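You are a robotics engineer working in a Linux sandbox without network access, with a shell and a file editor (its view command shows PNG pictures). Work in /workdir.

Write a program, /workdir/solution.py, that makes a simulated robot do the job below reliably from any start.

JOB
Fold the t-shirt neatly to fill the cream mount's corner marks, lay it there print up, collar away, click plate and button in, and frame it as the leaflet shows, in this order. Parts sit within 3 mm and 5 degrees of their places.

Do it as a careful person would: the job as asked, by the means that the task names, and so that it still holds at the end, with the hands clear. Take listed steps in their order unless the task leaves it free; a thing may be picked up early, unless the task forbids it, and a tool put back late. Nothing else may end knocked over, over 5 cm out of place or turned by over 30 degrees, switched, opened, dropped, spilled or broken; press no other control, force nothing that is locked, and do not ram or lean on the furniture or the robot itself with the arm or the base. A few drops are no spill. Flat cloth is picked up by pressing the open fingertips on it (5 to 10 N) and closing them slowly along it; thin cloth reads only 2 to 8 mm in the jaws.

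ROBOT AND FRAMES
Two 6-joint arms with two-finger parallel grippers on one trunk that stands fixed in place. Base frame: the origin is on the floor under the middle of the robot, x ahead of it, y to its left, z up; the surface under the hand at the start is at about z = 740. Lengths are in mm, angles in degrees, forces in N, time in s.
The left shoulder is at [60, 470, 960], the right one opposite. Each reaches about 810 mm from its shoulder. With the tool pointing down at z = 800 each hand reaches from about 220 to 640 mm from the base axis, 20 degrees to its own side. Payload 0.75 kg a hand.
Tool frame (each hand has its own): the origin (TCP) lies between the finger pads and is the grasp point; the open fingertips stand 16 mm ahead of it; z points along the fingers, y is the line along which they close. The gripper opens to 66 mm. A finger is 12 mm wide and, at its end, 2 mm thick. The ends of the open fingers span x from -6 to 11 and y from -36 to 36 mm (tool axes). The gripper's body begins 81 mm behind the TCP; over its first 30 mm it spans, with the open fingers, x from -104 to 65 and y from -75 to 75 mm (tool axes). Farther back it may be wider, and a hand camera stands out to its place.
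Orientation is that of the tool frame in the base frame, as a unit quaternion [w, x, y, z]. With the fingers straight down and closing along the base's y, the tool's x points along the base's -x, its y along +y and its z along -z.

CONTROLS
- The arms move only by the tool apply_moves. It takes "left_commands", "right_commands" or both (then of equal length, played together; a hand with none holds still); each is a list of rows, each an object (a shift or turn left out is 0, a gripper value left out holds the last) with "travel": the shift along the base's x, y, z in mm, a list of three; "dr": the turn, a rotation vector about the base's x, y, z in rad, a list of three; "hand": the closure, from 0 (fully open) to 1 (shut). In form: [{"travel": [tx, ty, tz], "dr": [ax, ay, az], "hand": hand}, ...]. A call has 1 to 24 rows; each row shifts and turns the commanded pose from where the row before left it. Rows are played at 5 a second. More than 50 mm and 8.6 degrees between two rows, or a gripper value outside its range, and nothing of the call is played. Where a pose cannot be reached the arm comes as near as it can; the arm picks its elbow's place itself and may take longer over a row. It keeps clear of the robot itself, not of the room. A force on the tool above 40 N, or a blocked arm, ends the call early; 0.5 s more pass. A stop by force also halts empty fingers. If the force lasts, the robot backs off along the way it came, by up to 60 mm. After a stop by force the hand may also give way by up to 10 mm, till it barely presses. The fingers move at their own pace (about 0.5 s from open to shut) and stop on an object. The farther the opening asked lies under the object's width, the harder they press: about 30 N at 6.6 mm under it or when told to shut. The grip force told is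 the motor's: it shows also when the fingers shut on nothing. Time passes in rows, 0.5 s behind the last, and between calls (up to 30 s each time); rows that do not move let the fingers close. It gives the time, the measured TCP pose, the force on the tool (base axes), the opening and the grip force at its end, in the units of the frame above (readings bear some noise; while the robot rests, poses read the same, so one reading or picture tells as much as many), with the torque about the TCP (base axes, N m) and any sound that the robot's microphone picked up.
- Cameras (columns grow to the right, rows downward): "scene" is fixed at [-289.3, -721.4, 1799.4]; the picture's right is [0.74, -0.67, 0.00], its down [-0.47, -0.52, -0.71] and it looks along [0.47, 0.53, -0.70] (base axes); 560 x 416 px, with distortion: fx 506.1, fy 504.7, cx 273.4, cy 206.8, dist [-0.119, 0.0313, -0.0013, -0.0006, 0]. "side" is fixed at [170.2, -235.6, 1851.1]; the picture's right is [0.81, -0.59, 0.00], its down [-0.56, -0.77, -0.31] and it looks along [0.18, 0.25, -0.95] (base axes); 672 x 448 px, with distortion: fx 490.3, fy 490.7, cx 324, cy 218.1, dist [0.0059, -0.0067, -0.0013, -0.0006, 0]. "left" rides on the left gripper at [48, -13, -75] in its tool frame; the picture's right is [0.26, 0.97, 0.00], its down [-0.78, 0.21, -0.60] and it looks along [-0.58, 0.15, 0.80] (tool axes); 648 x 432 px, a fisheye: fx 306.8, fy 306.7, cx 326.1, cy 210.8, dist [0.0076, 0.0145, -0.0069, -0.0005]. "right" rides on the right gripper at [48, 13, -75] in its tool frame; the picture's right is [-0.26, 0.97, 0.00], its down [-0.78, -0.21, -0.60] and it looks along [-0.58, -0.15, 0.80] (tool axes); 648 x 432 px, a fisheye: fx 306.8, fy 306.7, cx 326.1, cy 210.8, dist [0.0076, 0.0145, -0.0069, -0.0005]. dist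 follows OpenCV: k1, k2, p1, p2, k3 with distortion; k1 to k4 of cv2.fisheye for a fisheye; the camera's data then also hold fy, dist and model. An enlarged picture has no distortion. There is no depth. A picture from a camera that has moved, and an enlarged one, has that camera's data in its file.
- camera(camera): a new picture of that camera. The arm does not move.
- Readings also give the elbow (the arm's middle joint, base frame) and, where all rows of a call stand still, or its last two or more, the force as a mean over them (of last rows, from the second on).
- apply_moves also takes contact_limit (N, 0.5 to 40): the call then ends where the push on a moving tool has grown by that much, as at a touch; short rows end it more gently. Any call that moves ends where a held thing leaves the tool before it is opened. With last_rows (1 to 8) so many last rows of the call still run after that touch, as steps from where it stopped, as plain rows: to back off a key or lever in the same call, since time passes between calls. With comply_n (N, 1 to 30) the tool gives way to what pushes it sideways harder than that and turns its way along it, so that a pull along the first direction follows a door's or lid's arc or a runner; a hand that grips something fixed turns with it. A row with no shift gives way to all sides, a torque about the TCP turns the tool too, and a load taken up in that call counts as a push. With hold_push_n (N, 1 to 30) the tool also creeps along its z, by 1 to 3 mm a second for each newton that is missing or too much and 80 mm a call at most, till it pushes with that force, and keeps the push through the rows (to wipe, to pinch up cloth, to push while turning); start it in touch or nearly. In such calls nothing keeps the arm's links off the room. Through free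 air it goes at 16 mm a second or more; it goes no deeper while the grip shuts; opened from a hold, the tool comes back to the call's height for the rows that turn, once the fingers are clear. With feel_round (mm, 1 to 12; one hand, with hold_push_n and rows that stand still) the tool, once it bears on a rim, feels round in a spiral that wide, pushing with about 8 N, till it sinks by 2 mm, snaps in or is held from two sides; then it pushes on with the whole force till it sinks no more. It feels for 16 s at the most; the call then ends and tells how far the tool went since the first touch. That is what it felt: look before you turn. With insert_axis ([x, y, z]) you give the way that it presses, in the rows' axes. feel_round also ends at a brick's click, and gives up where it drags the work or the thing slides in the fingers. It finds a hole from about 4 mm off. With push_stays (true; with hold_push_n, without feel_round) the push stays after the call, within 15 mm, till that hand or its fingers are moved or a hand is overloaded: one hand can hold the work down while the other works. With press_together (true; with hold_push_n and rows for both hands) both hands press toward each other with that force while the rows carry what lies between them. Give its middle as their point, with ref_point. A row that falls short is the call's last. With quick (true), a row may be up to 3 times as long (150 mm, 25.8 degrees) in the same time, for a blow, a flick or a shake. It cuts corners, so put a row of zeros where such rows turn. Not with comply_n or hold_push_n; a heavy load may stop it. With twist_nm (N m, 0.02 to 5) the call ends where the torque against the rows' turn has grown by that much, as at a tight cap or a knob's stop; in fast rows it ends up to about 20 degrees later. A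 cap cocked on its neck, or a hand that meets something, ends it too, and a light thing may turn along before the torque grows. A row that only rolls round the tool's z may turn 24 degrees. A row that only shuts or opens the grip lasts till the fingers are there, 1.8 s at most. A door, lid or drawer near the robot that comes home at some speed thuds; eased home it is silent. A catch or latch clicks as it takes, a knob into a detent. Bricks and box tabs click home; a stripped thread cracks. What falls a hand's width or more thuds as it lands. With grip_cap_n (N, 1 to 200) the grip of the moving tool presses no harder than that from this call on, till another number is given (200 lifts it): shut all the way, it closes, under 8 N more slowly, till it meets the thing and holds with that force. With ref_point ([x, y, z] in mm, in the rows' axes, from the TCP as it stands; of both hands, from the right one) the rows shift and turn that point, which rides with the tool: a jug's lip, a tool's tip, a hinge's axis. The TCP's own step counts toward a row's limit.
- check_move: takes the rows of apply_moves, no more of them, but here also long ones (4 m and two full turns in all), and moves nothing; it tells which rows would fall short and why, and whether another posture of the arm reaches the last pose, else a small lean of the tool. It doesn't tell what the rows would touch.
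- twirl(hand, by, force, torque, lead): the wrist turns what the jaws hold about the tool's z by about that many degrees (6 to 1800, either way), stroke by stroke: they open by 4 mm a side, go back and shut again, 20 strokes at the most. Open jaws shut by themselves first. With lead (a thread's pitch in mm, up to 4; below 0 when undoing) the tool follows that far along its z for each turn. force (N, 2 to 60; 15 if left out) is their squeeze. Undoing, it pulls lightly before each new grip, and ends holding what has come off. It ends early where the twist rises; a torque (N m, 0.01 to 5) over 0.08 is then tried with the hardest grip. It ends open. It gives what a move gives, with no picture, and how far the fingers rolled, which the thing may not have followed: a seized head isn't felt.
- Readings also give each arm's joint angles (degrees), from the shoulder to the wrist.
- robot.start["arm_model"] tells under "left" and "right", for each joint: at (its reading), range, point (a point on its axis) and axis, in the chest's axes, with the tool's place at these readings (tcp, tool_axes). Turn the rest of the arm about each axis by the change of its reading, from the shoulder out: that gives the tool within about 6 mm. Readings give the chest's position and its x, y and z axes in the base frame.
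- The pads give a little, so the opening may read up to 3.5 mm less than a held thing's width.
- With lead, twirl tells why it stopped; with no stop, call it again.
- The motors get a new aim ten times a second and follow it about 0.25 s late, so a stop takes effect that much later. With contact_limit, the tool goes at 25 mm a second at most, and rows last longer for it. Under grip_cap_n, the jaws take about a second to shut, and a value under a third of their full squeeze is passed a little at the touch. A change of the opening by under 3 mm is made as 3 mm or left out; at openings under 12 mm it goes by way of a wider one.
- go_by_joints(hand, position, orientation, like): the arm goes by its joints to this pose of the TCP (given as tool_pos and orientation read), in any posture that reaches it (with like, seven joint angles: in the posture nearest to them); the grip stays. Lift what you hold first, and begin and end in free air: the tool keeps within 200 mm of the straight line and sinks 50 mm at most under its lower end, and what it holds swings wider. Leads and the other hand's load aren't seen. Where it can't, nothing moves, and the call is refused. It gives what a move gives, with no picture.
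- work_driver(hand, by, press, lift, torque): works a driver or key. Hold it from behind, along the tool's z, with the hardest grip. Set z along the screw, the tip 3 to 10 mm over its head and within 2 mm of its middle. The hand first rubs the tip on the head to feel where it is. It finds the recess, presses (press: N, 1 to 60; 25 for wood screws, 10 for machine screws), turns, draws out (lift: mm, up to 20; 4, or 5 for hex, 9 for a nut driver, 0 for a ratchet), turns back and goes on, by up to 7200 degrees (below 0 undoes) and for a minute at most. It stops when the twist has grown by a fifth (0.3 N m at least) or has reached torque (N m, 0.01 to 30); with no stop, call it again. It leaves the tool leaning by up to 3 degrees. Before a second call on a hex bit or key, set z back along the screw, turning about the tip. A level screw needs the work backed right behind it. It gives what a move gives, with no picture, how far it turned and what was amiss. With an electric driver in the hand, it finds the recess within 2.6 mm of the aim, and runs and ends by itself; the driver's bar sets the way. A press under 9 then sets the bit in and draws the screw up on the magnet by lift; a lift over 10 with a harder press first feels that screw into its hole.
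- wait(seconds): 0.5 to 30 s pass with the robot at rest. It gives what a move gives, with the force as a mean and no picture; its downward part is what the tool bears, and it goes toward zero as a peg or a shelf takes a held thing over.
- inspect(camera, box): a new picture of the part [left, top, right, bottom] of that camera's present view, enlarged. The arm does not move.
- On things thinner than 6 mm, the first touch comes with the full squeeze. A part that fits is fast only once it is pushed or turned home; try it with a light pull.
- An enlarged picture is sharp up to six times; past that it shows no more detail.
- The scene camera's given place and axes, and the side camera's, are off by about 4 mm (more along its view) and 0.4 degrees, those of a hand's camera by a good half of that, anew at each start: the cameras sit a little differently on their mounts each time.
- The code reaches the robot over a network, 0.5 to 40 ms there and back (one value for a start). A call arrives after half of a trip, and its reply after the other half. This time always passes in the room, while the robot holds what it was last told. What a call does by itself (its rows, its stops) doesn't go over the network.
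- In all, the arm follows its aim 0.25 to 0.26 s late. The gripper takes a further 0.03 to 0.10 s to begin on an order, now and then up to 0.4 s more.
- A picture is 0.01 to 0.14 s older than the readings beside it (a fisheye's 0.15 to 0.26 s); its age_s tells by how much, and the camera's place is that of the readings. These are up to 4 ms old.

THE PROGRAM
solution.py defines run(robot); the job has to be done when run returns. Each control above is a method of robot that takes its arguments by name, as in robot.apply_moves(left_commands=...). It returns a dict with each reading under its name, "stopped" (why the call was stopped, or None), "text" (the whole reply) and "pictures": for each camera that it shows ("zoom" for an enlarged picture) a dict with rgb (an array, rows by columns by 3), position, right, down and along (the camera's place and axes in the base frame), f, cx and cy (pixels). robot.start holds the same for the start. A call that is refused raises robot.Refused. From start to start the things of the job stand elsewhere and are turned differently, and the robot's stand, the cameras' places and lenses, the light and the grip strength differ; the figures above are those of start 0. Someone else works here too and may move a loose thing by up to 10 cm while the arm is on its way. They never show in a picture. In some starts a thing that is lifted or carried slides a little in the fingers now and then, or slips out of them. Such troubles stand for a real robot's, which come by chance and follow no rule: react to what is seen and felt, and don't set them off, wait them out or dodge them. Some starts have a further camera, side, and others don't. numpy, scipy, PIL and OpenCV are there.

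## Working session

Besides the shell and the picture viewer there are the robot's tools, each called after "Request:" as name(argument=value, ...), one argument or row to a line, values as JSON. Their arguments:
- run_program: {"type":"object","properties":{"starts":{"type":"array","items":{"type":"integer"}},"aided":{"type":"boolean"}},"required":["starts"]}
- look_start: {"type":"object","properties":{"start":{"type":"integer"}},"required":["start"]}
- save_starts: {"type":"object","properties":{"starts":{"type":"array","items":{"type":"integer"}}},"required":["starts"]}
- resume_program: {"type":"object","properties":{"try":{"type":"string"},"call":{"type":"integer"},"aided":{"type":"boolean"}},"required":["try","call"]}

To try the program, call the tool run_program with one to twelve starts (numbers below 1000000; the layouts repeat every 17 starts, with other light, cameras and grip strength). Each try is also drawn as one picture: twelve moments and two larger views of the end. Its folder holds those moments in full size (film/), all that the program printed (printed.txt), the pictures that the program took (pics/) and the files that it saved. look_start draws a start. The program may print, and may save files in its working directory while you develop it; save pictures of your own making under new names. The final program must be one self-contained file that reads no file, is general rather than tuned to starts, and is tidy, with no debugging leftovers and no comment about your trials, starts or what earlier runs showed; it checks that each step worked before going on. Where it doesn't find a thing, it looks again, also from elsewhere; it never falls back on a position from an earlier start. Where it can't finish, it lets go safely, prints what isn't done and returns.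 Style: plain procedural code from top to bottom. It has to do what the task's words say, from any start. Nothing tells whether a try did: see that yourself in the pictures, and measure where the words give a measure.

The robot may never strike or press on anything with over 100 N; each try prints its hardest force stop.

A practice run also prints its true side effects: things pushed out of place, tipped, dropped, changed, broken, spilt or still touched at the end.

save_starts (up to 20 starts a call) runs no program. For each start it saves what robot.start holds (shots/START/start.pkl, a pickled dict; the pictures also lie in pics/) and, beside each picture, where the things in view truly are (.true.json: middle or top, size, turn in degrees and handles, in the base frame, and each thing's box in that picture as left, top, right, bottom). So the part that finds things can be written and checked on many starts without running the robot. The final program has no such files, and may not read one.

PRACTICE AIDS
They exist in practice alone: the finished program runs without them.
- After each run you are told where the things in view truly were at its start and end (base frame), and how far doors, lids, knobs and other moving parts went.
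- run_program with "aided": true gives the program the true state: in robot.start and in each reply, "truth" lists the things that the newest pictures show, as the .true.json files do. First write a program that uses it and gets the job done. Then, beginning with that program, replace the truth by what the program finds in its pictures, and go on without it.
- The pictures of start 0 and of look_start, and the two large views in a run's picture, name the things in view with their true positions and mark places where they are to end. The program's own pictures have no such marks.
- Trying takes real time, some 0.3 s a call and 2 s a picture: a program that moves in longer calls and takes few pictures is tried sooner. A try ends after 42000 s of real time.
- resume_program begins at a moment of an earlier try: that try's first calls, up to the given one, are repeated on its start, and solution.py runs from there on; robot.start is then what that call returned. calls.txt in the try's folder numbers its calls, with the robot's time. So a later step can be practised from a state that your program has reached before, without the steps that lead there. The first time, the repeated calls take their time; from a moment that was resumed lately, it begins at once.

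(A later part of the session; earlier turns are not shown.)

View /tmp/m.png

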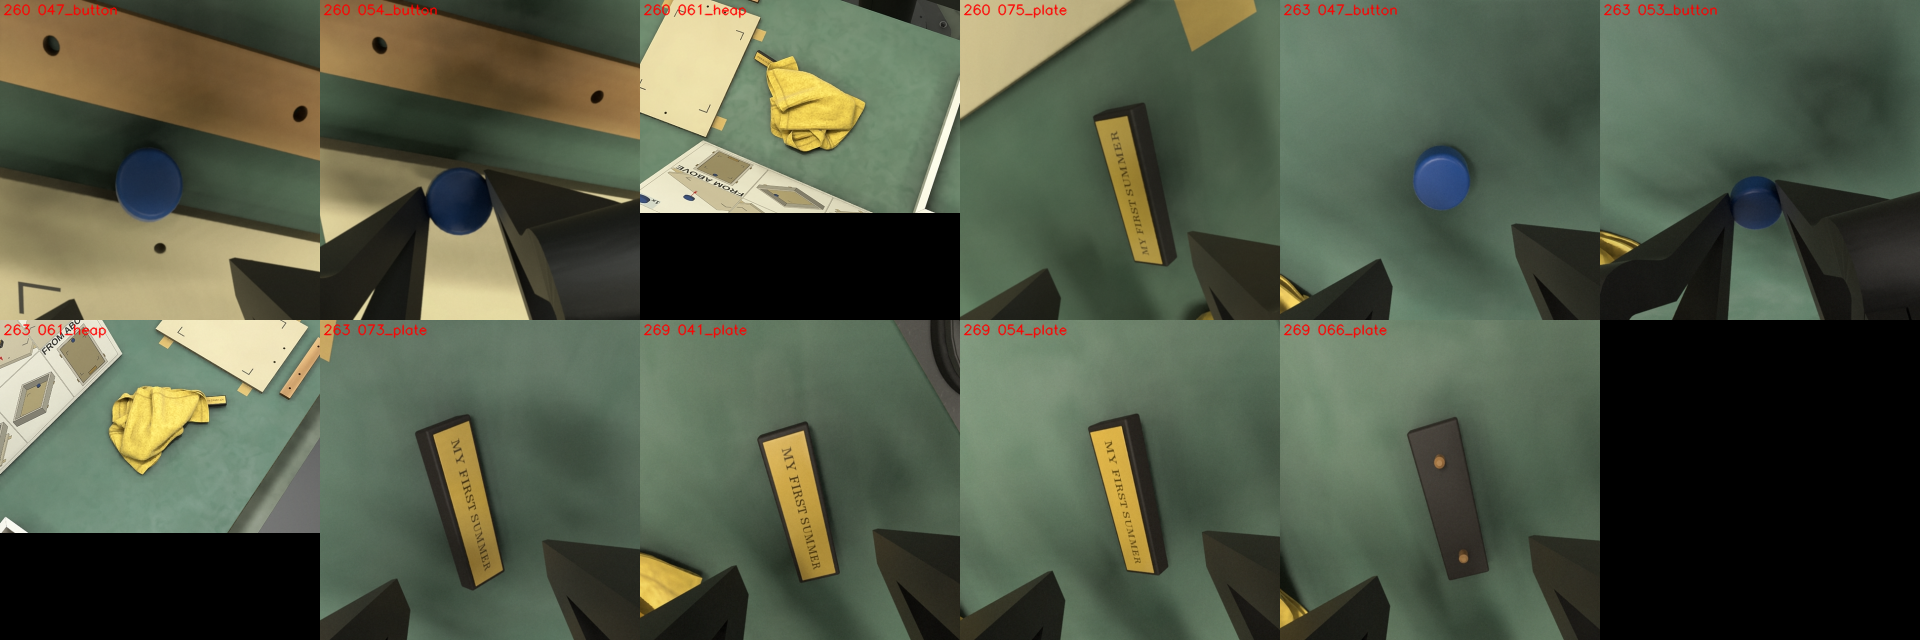

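```bash
cd /workdir; ls; ls dev tools; wc -l dev/*.py; cat dev/base.py
```

```text
__pycache__
dev
old
pics
runs
shots
solution.py
start0
tools
dev:
an.py
base.py
devtools.py
e034.txt
geo.py
p_1vision.py
p_2calib.py
p_3things.py
p_4parts.py
p_5frame.py
p_6shirt.py
p_7fold.py

tools:
__pycache__
b
g
l
mont.py
o
rep.py
v
   57 dev/an.py
  264 dev/base.py
   89 dev/devtools.py
   18 dev/geo.py
  158 dev/p_1vision.py
  179 dev/p_2calib.py
  106 dev/p_3things.py
  175 dev/p_4parts.py
   82 dev/p_5frame.py
  101 dev/p_6shirt.py
  210 dev/p_7fold.py
 1439 total
"""Folds the t-shirt onto the mount, clicks plate and button in and sets the frame round it."""
import re
from types import SimpleNamespace

import cv2
import numpy as np
from scipy.optimize import least_squares
from scipy.spatial import cKDTree
from scipy.spatial.transform import Rotation

HANDS = ('left', 'right')
SIDE = {'left': 1, 'right': -1}
UP = np.array([0.0, 0.0, 1.0])
TABLE = 740.0
BOARD = TABLE + 9
TIP = 16.0
UPPER_ARM, FOREARM, WRIST, ELBOW_SET = 305.9, 300.0, 199.8, 11.3
STIFFNESS = 1000 * np.array([230, 230, 200, 80, 80, 80])

robot = None
S = SimpleNamespace()


class Stuck(Exception):
    """A step of the job could not be done."""


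# ---------------------------------------------------------------- geometry

def vec(*a):
    return np.array(a, float)


def norm(v):
    return float(np.linalg.norm(v))


def unit(v):
    return np.asarray(v, float) / max(norm(v), 1e-9)


def turn(rotation_vector):
    return Rotation.from_rotvec(rotation_vector).as_matrix()


def rotvec(R):
    return Rotation.from_matrix(R).as_rotvec()


def about_up(angle):
    return turn(UP * np.radians(angle))


def heading(angle):
    return about_up(angle)[:, 0]


def angle_of(v):
    return float(np.degrees(np.arctan2(v[1], v[0])))


def nearest(angle, to, period=180):
    return to + (angle - to + period / 2) % period - period / 2


def level(p, z=TABLE):
    return vec(p[0], p[1], z)


def attitude(yaw=0.0, lean=(0.0, 0.0)):
    """Fingers down, turned by yaw from closing along y, tips leaning toward lean (degrees, in x and y)."""
    return turn(np.radians([lean[1], -lean[0], 0.0])) @ about_up(yaw) @ np.diag([-1.0, 1.0, -1.0])


# ---------------------------------------------------------------- the arms

def shoulder(hand):
    return vec(60, 470 * SIDE[hand], 960)


def bearing(hand, p):
    return angle_of(np.asarray(p, float) - shoulder(hand))


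def posture(hand, p, R):
    """Elbow and wrist for a tool pose, and by how much the arm could stretch farther."""
    wrist = p - WRIST * R[:, 2]
    w = wrist - shoulder(hand)
    d = norm(w)
    spread = np.arccos(np.clip((UPPER_ARM ** 2 + d * d - FOREARM ** 2) / (2 * UPPER_ARM * d), -1, 1))
    tilt = np.arctan2(norm(w[:2]), w[2]) - spread
    elbow = shoulder(hand) + UPPER_ARM * (np.sin(tilt) * heading(angle_of(w)) + np.cos(tilt) * UP)
    return elbow, wrist, min(UPPER_ARM + FOREARM - 4 - d, 4 * (67 + ELBOW_SET - np.degrees(tilt)))


def arm_effects(hand, p, R, point):
    """Shift of a point on the tool and turn of the tool, for a radian of each joint and a mm of the arm's foot."""
    elbow, wrist, _ = posture(hand, p, R)
    across, forearm = heading(bearing(hand, wrist) + 90), unit(wrist - elbow)
    axes = [(shoulder(hand), UP), (shoulder(hand), across), (elbow, across), (wrist, forearm),
            (wrist, unit(np.cross(forearm, R[:, 2]))), (wrist, R[:, 2])]
    return np.c_[np.transpose([np.r_[np.cross(axis, point - origin), axis] for origin, axis in axes]), np.eye(6, 3)]


def offset_pose(hand, p, R, sign):
    """From a pose as read to the true one (sign 1) or back (sign -1)."""
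    x = sign * arm_effects(hand, p, R, p) @ S.arm_error[hand]
    return p + x[:3], turn(x[3:]) @ R


def read_pose(hand):
    w, x, y, z = S.now[hand + '_orientation']
    return vec(*S.now[hand + '_tool_pos']), Rotation.from_quat([x, y, z, w]).as_matrix()


def pose(hand):
    """True place of the fingertips' middle, and attitude."""
    p, R = offset_pose(hand, *read_pose(hand), 1)
    return p + TIP * R[:, 2], R


def tip_of(hand):
    return pose(hand)[0]


def aim_of(hand):
    return S.aim[hand][0]


def force(hand):
    return vec(*S.now[hand + '_contact_force'])


def gap(hand):
    return S.now[hand + '_finger_gap']


def note(reply):
    S.now.update({k: v for k, v in reply.items() if k != 'pictures'})
    return reply


def command_for(hand, p, R, push):
    """The pose to command so that the arm comes to read p, R while its fingertips push down with a force.

    It leads by the joints' sag, by their friction and by how far they yield to that force.
    """
    J = arm_effects(hand, p, R, p)[:, :6]
    before, Q = S.reading[hand]
    weights = np.repeat([1, 200], 3)
    turned = np.linalg.lstsq(J * weights[:, None], np.r_[p - before, rotvec(R @ Q.T)] * weights, rcond=0.02)[0]
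    S.sense[hand], S.reading[hand] = np.clip(S.sense[hand] + np.degrees(turned) / 0.12, -1, 1), (p, R)
    elbow, wrist, _ = posture(hand, p, R)
    reach, forearm = norm((wrist - shoulder(hand))[:2]), norm((wrist - elbow)[:2])
    sag, play = vec(0, -0.0024 * reach, -0.002 * forearm, 0, 0, 0), vec(0.28, 0.0013 * reach, 0.0019 * forearm, 0.06, 0.12, 0.28)
    yielded = -push * arm_effects(hand, p, R, p + TIP * R[:, 2])[2, :6] / STIFFNESS
    lead = J @ (np.radians(sag + play * S.sense[hand]) + yielded)
    return p + lead[:3], turn(lead[3:]) @ R


def take_stand(hand, keep_aim=False):
    """Reckons the next rows from where the hand has got to."""
    if not keep_aim:
        S.aim[hand], S.push[hand] = pose(hand), 0.0
    S.reading[hand] = read_pose(hand)
    S.sent[hand] = command_for(hand, *read_pose(hand), S.push[hand])


def begin(given):
    global robot
    robot = given
    S.now, S.reading, S.sent, S.aim, S.opening, S.push = {}, {}, {}, {}, {}, {}
    S.sense = {h: np.zeros(6) for h in HANDS}
    S.arm_error = {h: np.zeros(9) for h in HANDS}
    S.lens_error = {name: np.zeros(6) for name in robot.start['pictures']}
    S.cameras = {name: {**c, 'rgb': None, 'size': c['rgb'].shape[1::-1]} for name, c in robot.start['pictures'].items()}
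    note(robot.start)
    for h in HANDS:
        take_stand(h)
        S.opening[h] = min(gap(h), 66.0)


def within_reach(hand, tip, R):
    """The attitude, leant outward as little as the reach to this point asks for."""
    axis = heading(bearing(hand, tip) - 90)
    for angle in range(70):
        leant = turn(np.radians(angle) * axis) @ R
        if posture(hand, tip - TIP * leant[:, 2], leant)[2] > 8:
            return leant
    raise Stuck('the %s hand cannot reach %s' % (hand, np.round(tip)))


def way(tip=None, R=None, opening=None, push=0.0, speed=240.0, rows=1):
    """A waypoint of the fingertips; place, attitude and opening stay as they are if left out."""
    return SimpleNamespace(state=(tip, R, opening, push), speed=speed, rows=rows)


def plan(legs):
    """Poses, openings and pushes, row by row, for legs that each give a waypoint by hand. The hands keep in step."""
    hands = [h for h in HANDS if any(h in leg for leg in legs)]
    at = {h: (*S.aim[h], S.opening[h], S.push[h]) for h in hands}
    steps = []
    for leg in legs:
        to, n = dict(at), 1
        for h, w in leg.items():
            to[h] = tuple(old if new is None else new for old, new in zip(at[h], w.state))
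            angle = np.degrees(norm(rotvec(to[h][1] @ at[h][1].T)))
            n = max(n, w.rows, int(np.ceil(norm(to[h][0] - at[h][0]) * 5 / w.speed - 1e-6)), int(np.ceil(angle / 8)))
        for s in np.arange(1, n + 1) / n:
            step = {}
            for h in hands:
                tip, opening, push = (at[h][i] + s * (to[h][i] - at[h][i]) for i in (0, 2, 3))
                step[h] = (tip, within_reach(h, tip, turn(s * rotvec(to[h][1] @ at[h][1].T)) @ at[h][1]), opening, push)
            steps.append(step)
        at = to
    return steps


def rows_for(step):
    """Command rows by hand that lead to one planned step, each within a row's limits."""
    moves = {}
    for h, (tip, R, opening, push) in step.items():
        p, Q = command_for(h, *offset_pose(h, tip - TIP * R[:, 2], R, -1), push)
        moves[h] = (p - S.sent[h][0], rotvec(Q @ S.sent[h][1].T), 1 - float(np.clip(opening, 0, 66)) / 66)
        S.sent[h], S.aim[h], S.opening[h], S.push[h] = (p, Q), (tip, R), opening, push
    n = 1 + int(max(max(norm(shift) / 49.9, np.degrees(norm(spin)) / 8.55) for shift, spin, _ in moves.values()))
    return n * [{h: {'travel': (shift / n).tolist(), 'dr': (spin / n).tolist(), 'hand': closure}
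                 for h, (shift, spin, closure) in moves.items()}]


def move(legs, **options):
    """Plays the legs, going on past any step that falls short. False if the robot was stopped."""
    steps = plan(legs)
    hands = list(steps[0])
    while steps:
        rows = [(index, row) for index, step in enumerate(steps) for row in rows_for(step)]
        for played in (rows[first:first + 24] for first in range(0, len(rows), 24)):
            reply = note(robot.apply_moves(**{h + '_commands': [row[h] for _, row in played] for h in hands}, **options))
            short = re.search(r'out of reach.*?row (\d+)', reply['text'])
            if short or reply['stopped']:
                break
        for h in hands:
            take_stand(h, keep_aim=not reply['stopped'])
        if reply['stopped']:
            return False
        steps = steps[played[int(short[1]) - 1 if short else -1][0] + 1:]
    return True


def go(hand, *ways, **options):
    return move([{hand: w} for w in ways], **options)


def go_both(*pairs, **options):
    return move([dict(zip(HANDS, pair)) for pair in pairs], **options)


def settle(*hands, within=1.5, degrees=1.0, rounds=3):
    """Goes on toward their aims till the hands rest there."""
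    for _ in range(rounds):
        off = [h for h in hands if norm((aim_of(h) - tip_of(h)) * (1, 1, 0.6)) > within
               or np.degrees(norm(rotvec(S.aim[h][1] @ pose(h)[1].T))) > degrees]
        if not off or not move([{h: way() for h in off}]):
            break
```

```bash
cd /workdir; cat dev/p_1vision.py dev/p_2calib.py
```

```text
# ---------------------------------------------------------------- cameras

def project(c, points):
    d = np.asarray(points, float) - c['position']
    x, y, z = d @ c['right'], d @ c['down'], d @ c['along']
    k = c.get('dist')
    if c.get('model') == 'fisheye':
        r = np.maximum(np.hypot(x, y), 1e-9)
        t = np.minimum(np.arctan2(r, z), 1.5)
        g = t * (1 + k[0] * t ** 2 + k[1] * t ** 4 + k[2] * t ** 6 + k[3] * t ** 8) / r
        u, v = x * g, y * g
    else:
        z = np.maximum(z, 1e-3)
        u, v = x / z, y / z
        if k is not None:
            r2 = np.minimum(u * u + v * v, 1.5)
            g = 1 + k[0] * r2 + k[1] * r2 ** 2 + k[4] * r2 ** 3
            u, v = (u * g + 2 * k[2] * u * v + k[3] * (r2 + 2 * u * u),
                    v * g + k[2] * (r2 + 2 * v * v) + 2 * k[3] * u * v)
    return np.stack([c['f'] * u + c['cx'], c.get('fy', c['f']) * v + c['cy']], -1)


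def sample(image, uv, border=np.nan):
    flat = np.asarray(uv, np.float32).reshape(len(uv), -1, 2)
    values = cv2.remap(image, flat[..., 0], flat[..., 1], cv2.INTER_LINEAR, borderValue=border)
    return values.reshape(uv.shape[:-1] + image.shape[2:])


def moved(c, x):
    R = turn(x[3:])
    return {**c, 'position': c['position'] + x[:3], **{k: R @ c[k] for k in ('right', 'down', 'along')}}


def corrected(name, c):
    """A picture with its camera at the calibrated pose."""
    x = S.lens_error[name]
    if name in HANDS:
        p, R = read_pose(name)
        x = np.r_[R @ x[:3], R @ x[3:]] + arm_effects(name, p, R, c['position']) @ S.arm_error[name]
    return moved(c, x)


def picture(name):
    return corrected(name, robot.camera(camera=name)['pictures'][name])


def enlarged(name, c, centre, half):
    """An enlarged picture of a level square, from the camera that c describes."""
    size = vec(*S.cameras[name]['size'])
    uv = project(c, centre + half * vec([1, 1, 0], [1, -1, 0], [-1, 1, 0], [-1, -1, 0]))
    box = np.r_[np.clip(uv.min(0), 0, size - 40), np.clip(uv.max(0), 40, size)]
    return corrected(name, robot.inspect(camera=name, box=[int(v) for v in box])['pictures']['zoom'])


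def overhead():
    return 'side' if 'side' in S.cameras else 'scene'


def view(centre, half, name=None):
    name = name or overhead()
    return enlarged(name, corrected(name, S.cameras[name]), centre, half)


def chart(c, centre, half, step=1.0, yaw=0.0):
    """The picture as seen from above on the level of centre; rows go along the yaw, columns to its left."""
    s, t = (np.arange(-h, h + step / 2, step) for h in np.broadcast_to(half, 2))
    points = centre + np.stack(np.meshgrid(s, t, [0.0], indexing='ij'), -1)[:, :, 0] @ about_up(yaw).T
    return SimpleNamespace(rgb=sample(c['rgb'], project(c, points), 0), points=points, step=step)


def hues(rgb):
    """Logarithms of red over green and of green over blue."""
    v = np.log(cv2.blur(rgb.astype(np.float32), (3, 3)) + 2)
    return v[..., 0] - v[..., 1], v[..., 1] - v[..., 2]


def yellow(rgb):
    red, warm = hues(rgb)
    return (red > -0.07) & (warm - 0.7 * red > 0.42) & (rgb.max(-1) > 40)


def green(rgb):
    red, warm = hues(rgb)
    return (warm - red > 0.19) & (red < -0.04)


def blue(rgb):
    return (hues(rgb)[1] < -0.1) & (rgb[..., 2] > 40)


def white(rgb):
    red, warm = hues(rgb)
    return (abs(warm - red) < 0.19) & (abs(red) < 0.12) & (rgb[..., 1] > 70)


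def pale(rgb):
    red, warm = hues(rgb)
    return (red > -0.08) & (red < 0.25) & (abs(warm - 0.7 * red - 0.1) < 0.3) & (rgb[..., 1] > 0.45 * np.percentile(rgb[..., 1], 99))


def disc(n):
    return cv2.getStructuringElement(cv2.MORPH_ELLIPSE, (int(n) | 1, int(n) | 1))


def opened(mask, n):
    return cv2.morphologyEx(mask.astype(np.uint8), cv2.MORPH_OPEN, disc(n)) > 0


def closed(mask, n):
    return cv2.morphologyEx(mask.astype(np.uint8), cv2.MORPH_CLOSE, disc(n)) > 0


def outlines(m, mask):
    """Outlines of the patches of a mask on a chart, in the base frame, the largest first."""
    found = cv2.findContours(mask.astype(np.uint8), cv2.RETR_LIST, cv2.CHAIN_APPROX_NONE)[0]
    return [m.points[line[:, 0, 1], line[:, 0, 0]] for line in sorted(found, key=cv2.contourArea, reverse=True)]


def area(line):
    return cv2.contourArea(line[:, :2].astype(np.float32))


def box_round(line, toward=0.0):
    """The tightest rectangle round an outline: middle, yaw (the one nearest to toward), length and width."""
    yaw = nearest(cv2.minAreaRect(line[:, :2].astype(np.float32))[2], toward, 90)
    local = line @ about_up(yaw)
    length, width = np.ptp(local[:, :2], axis=0)
    return SimpleNamespace(middle=about_up(yaw) @ (local.min(0) + local.max(0)) / 2, yaw=yaw, length=length, width=width)


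def off_box(half):
    return lambda q: (abs(q[:, :2]) - half).max(1)


def fit_solid(views, distance, height, top, R, spreads, scale):
    """Pose of an upright prism whose silhouette fits the outlines seen from each eye, and the outlines' misses.

    distance tells how far points lie outside its cross-section; spreads, how far off the first guess may be.
    """
    eyes = np.vstack([np.broadcast_to(eye, line.shape) for eye, line in views])
    rays = np.vstack([line for _, line in views]) - eyes

    def misses(x, use):
        Q = turn(x[3:]) @ R
        start, ahead = (eyes[use] - top - x[:3]) @ Q, rays[use] @ Q
        return np.min([distance(start - ahead * (start[:, 2:] + depth) / ahead[:, 2:])
                       for depth in np.linspace(0, height, 7 if height else 1)], 0)

    def softened(y, use, tolerance):
        off = misses(y, use)
        return np.r_[np.sign(off) * np.sqrt(np.log1p((off / tolerance) ** 2) * 30 / max(len(off), 1)) * tolerance / scale, y / spreads]

    x, every = np.zeros(6), slice(None)
    for tolerance in (4 * scale, 2 * scale, scale):
        x = least_squares(softened, x, args=(abs(misses(x, every)) < 5 * tolerance, tolerance), x_scale=spreads, ftol=1e-4).x
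    return SimpleNamespace(top=top + x[:3], R=turn(x[3:]) @ R, misses=abs(misses(x, every)))


# ---------------------------------------------------------------- the mount, and calibration by it

MOUNT = vec(135, 95)
MARKS = vec(90, 76.2)


def on_mount(x, y, z=BOARD):
    return level(S.mount + vec(x, y, 0), z)


def spot_mount(c, centre, half):
    """Middle of the pale rectangle of the mount's size, or None."""
    m = chart(c, centre, half, 4.0)
    mask = pale(m.rgb).astype(np.float32)
    inner, outer = (tuple(int(v) for v in (MOUNT[::-1] + rim) / 2) for rim in (0, 20))
    inside, whole = (cv2.boxFilter(mask, -1, k, normalize=False, borderType=cv2.BORDER_CONSTANT) for k in (inner, outer))
    score = inside / np.prod(inner) - (whole - inside) / (np.prod(outer) - np.prod(inner))
    return m.points[np.unravel_index(score.argmax(), score.shape)] if score.max() > 0.55 else None


def mount_lines():
    """Points along the mount's edges and corner marks, the ways across them, and which lie on marks."""
    points, across, marks = [], [], []
    for corner in vec([1, 1], [-1, 1], [-1, -1], [1, -1]):
        for axis in np.eye(2):
            along = corner * axis[::-1]
            for half, inward, mark in ((MOUNT, np.linspace(6, MOUNT @ abs(along) - 4, 12), False),
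                                       (MARKS, np.linspace(4, 13, 4), True)):
                points += [on_mount(*(corner * half - along * s)) for s in inward]
                across += len(inward) * [np.r_[corner * axis, 0]]
                marks += len(inward) * [mark]
    return np.array(points), np.array(across), np.array(marks)


def sight_mount(c, x=np.zeros(6), reaches=(16, 8, 5, 3, 3)):
    """How far a picture's camera stands off its pose, judged by the mount, and the covariance of that; or None."""
    shade = cv2.GaussianBlur(c['rgb'][..., 0].astype(np.float32), (0, 0), 0.7)
    shade[cv2.dilate(opened(c['rgb'].max(2) < 62, 11).astype(np.uint8), disc(7)) > 0] = np.nan
    points, across, marks = mount_lines()
    index = np.arange(len(points))
    for reach in reaches:
        seen = moved(c, x)
        uv = project(seen, points)
        normal = (project(seen, points + np.cross(across, UP)) - uv)[:, ::-1] * (1, -1)
        normal *= np.sign(((project(seen, points + across) - uv) * normal).sum(1, keepdims=True))
        normal /= np.maximum(np.linalg.norm(normal, axis=1, keepdims=True), 1e-9)
        s = np.arange(-reach - 3, reach + 3.1, 0.5)
        probe = sample(shade, uv[:, None] + s[:, None] * normal[:, None])
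        score = np.nan_to_num(np.where(marks[:, None], np.minimum(probe[:, :-12], probe[:, 12:]) - probe[:, 6:-6],
                                       probe[:, 4:-8] - probe[:, 8:-4]))
        k = np.clip(score.argmax(1), 1, score.shape[1] - 2)
        before, peak, after = (score[index, k + i] for i in (-1, 0, 1))
        found = uv + normal * (s[k + 6] + 0.25 * np.clip((before - after) / (before - 2 * peak + after - 1e-6), -2, 2))[:, None]
        use = (peak > 20) & (~marks | (reach < 6))

        def misses(y):
            return np.r_[((project(moved(c, y), points[use]) - found[use]) * normal[use]).sum(1), y[:3] / 60, y[3:] / 0.3]

        fit = least_squares(misses, x, loss='cauchy', f_scale=reach / 6, x_scale=[1, 1, 1, 0.005, 0.005, 0.005])
        x = fit.x
    good = abs(fit.fun[:-6]) < 0.7
    if good.sum() < 60 or marks[use][good].sum() < 6:
        return None
    return x, 0.5 ** 2 * np.linalg.inv(fit.jac.T @ fit.jac + 1e-9 * np.eye(6))


def sight_mount_afar(c):
    """The same for a camera that may be some degrees off."""
    found = spot_mount(c, S.mount, 330)
    if found is None:
        return None
    return sight_mount(c, np.r_[0, 0, 0, np.cross(unit(found - c['position']), unit(S.mount - c['position']))])


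def sight_fingers(hand, pictures):
    """Shift of a hand's camera in tool axes, judged by where the open fingers' corners show; or None."""
    c, (p, R) = pictures[-1], read_pose(hand)
    shade = np.max([each['rgb'][..., 1] for each in pictures], 0).astype(np.float32)
    corners = p + vec([8.7, gap(hand) / 2 + 1, TIP], [8.7, -gap(hand) / 2 - 1, TIP]) @ R.T
    window = np.stack(np.meshgrid(*2 * [np.arange(-26, 26, 0.25)]), -1)
    found = []
    for corner in corners:
        uv = project(c, corner)
        ahead = window @ unit(project(c, corner + R @ vec(1, 0, 1)) - uv)
        patch = sample(shade, uv + window, 0)
        dark = opened(patch < (np.percentile(patch, 5) + np.percentile(patch[ahead > 5], 15)) / 2, 5)
        if not dark.any():
            return None
        found.append(uv + window[dark & (ahead > ahead[dark].max() - 0.5)].mean(0))
    fit = least_squares(lambda x: np.r_[(project(c, corners - R @ x) - found).ravel(), x / 10], np.zeros(3))
    return fit.x if abs(fit.fun).max() < 1.5 and norm(fit.x) < 9 else None


def sightings_by(hand, stands):
    """Sightings of the mount by a hand's camera, each with what the unknown errors would add to it."""
    sightings, pictures = [], []
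    for tip in stands:
        if len(sightings) == 3:
            break
        go(hand, way(tip, attitude(angle_of(S.mount - tip)), 66), way())
        c, (p, R) = picture(hand), read_pose(hand)
        pictures.append(c)
        sighting = sight_mount_afar(c)
        if sighting is not None:
            effects = np.c_[np.kron(np.eye(2), R), arm_effects(hand, p, R, c['position'])]
            sightings.append((hand, 1, effects, sighting[0], sighting[1] + np.diag(np.repeat([0.6, 0.0025], 3) ** 2)))
    if len(sightings) < 2:
        raise Stuck('the %s hand could not be calibrated on the mount' % hand)
    shift = sight_fingers(hand, pictures)
    if shift is not None:
        sightings.append((hand, 0, np.eye(3, 15), shift, 0.7 ** 2 * np.eye(3)))
    return sightings


def solve_errors(sightings):
    """Finds the mount's place and the errors of cameras and joints that explain the sightings best."""
    spreads = {'mount': vec(30, 30)}
    for name in S.cameras:
        spreads[name] = (np.repeat([2.5, 0.004, 0.015, 0.005, 0.04, 6], [3, 3, 1, 2, 3, 3]) if name in HANDS
                         else np.repeat([5, 0.008], 3))
    ends = dict(zip(spreads, np.cumsum([len(v) for v in spreads.values()])))
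    columns = {name: slice(ends[name] - len(spreads[name]), ends[name]) for name in spreads}
    weight = np.diag(np.concatenate(list(spreads.values())) ** -2.0)
    pull = np.zeros(len(weight))
    for name, by_mount, effects, x, covariance in sightings:
        A = np.zeros((len(x), len(weight)))
        A[:, columns['mount']] = -by_mount * np.eye(len(x), 2)
        A[:, columns[name]] = effects
        weight += A.T @ np.linalg.solve(covariance, A)
        pull += A.T @ np.linalg.solve(covariance, x)
    errors = np.linalg.solve(weight, pull)
    S.mount = S.mount + np.r_[errors[:2], 0]
    for name in S.cameras:
        S.lens_error[name] = errors[columns[name]][:6]
    for h in HANDS:
        S.arm_error[h] = errors[columns[h]][6:]
        take_stand(h)


def clearance(hand, tip, points):
    """How far an arm keeps from the overhead camera's lines of sight to some points."""
    elbow, wrist, _ = posture(hand, tip, attitude())
    eye = S.cameras[overhead()]['position']
    arm = np.vstack([np.linspace(a, b, 8) for a, b in ((shoulder(hand), elbow), (elbow, wrist), (wrist, tip))])
    return np.linalg.norm(np.cross((arm - eye)[:, None], [unit(p - eye) for p in points]), axis=2).min()


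def rest(hand):
    """The waypoint where a hand is out of the overhead camera's way."""
    table = [vec(x, y, TABLE) for x in (250, 420, 600) for y in range(-450, 301, 75)]
    tip = max((vec(x, y * SIDE[hand], z) for x, y, z in ((170, 640, 1040), (70, 680, 1040), (260, 850, 950), (70, 910, 950))),
              key=lambda each: min(clearance(hand, each, table), 85))
    return way(tip, attitude(bearing(hand, tip) - 27 * SIDE[hand]))


def calibrate():
    go_both([rest(h) for h in HANDS], [way(), way()])
    fixed = sorted(set(S.cameras) - set(HANDS), reverse=True)
    for name in 2 * fixed:
        S.mount = spot_mount(picture(name), vec(480, -100, BOARD), (340, 700))
        if S.mount is not None:
            break
    else:
        raise Stuck('the mount was not found')
    sightings = []
    for name in fixed:
        c = view(S.mount, 200, name)
        sighting = sight_mount_afar(c)
        if sighting is not None:
            sightings.append((name, 1, np.eye(6), *sighting))
    y = max(S.mount[1] + 300, -60)
    stands = {'right': [on_mount(-150, 0, 920), on_mount(-20, -110, 930), vec(420, y - 100, 960)],
              'left': [vec(370, y, 990), vec(470, y + 10, 930), vec(330, y - 60, 920)]}
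    for h in ('right', 'left'):
        sightings += sightings_by(h, stands[h] + [tip + 70 * UP for tip in stands[h]])
        go(h, rest(h))
    solve_errors(sightings)
```

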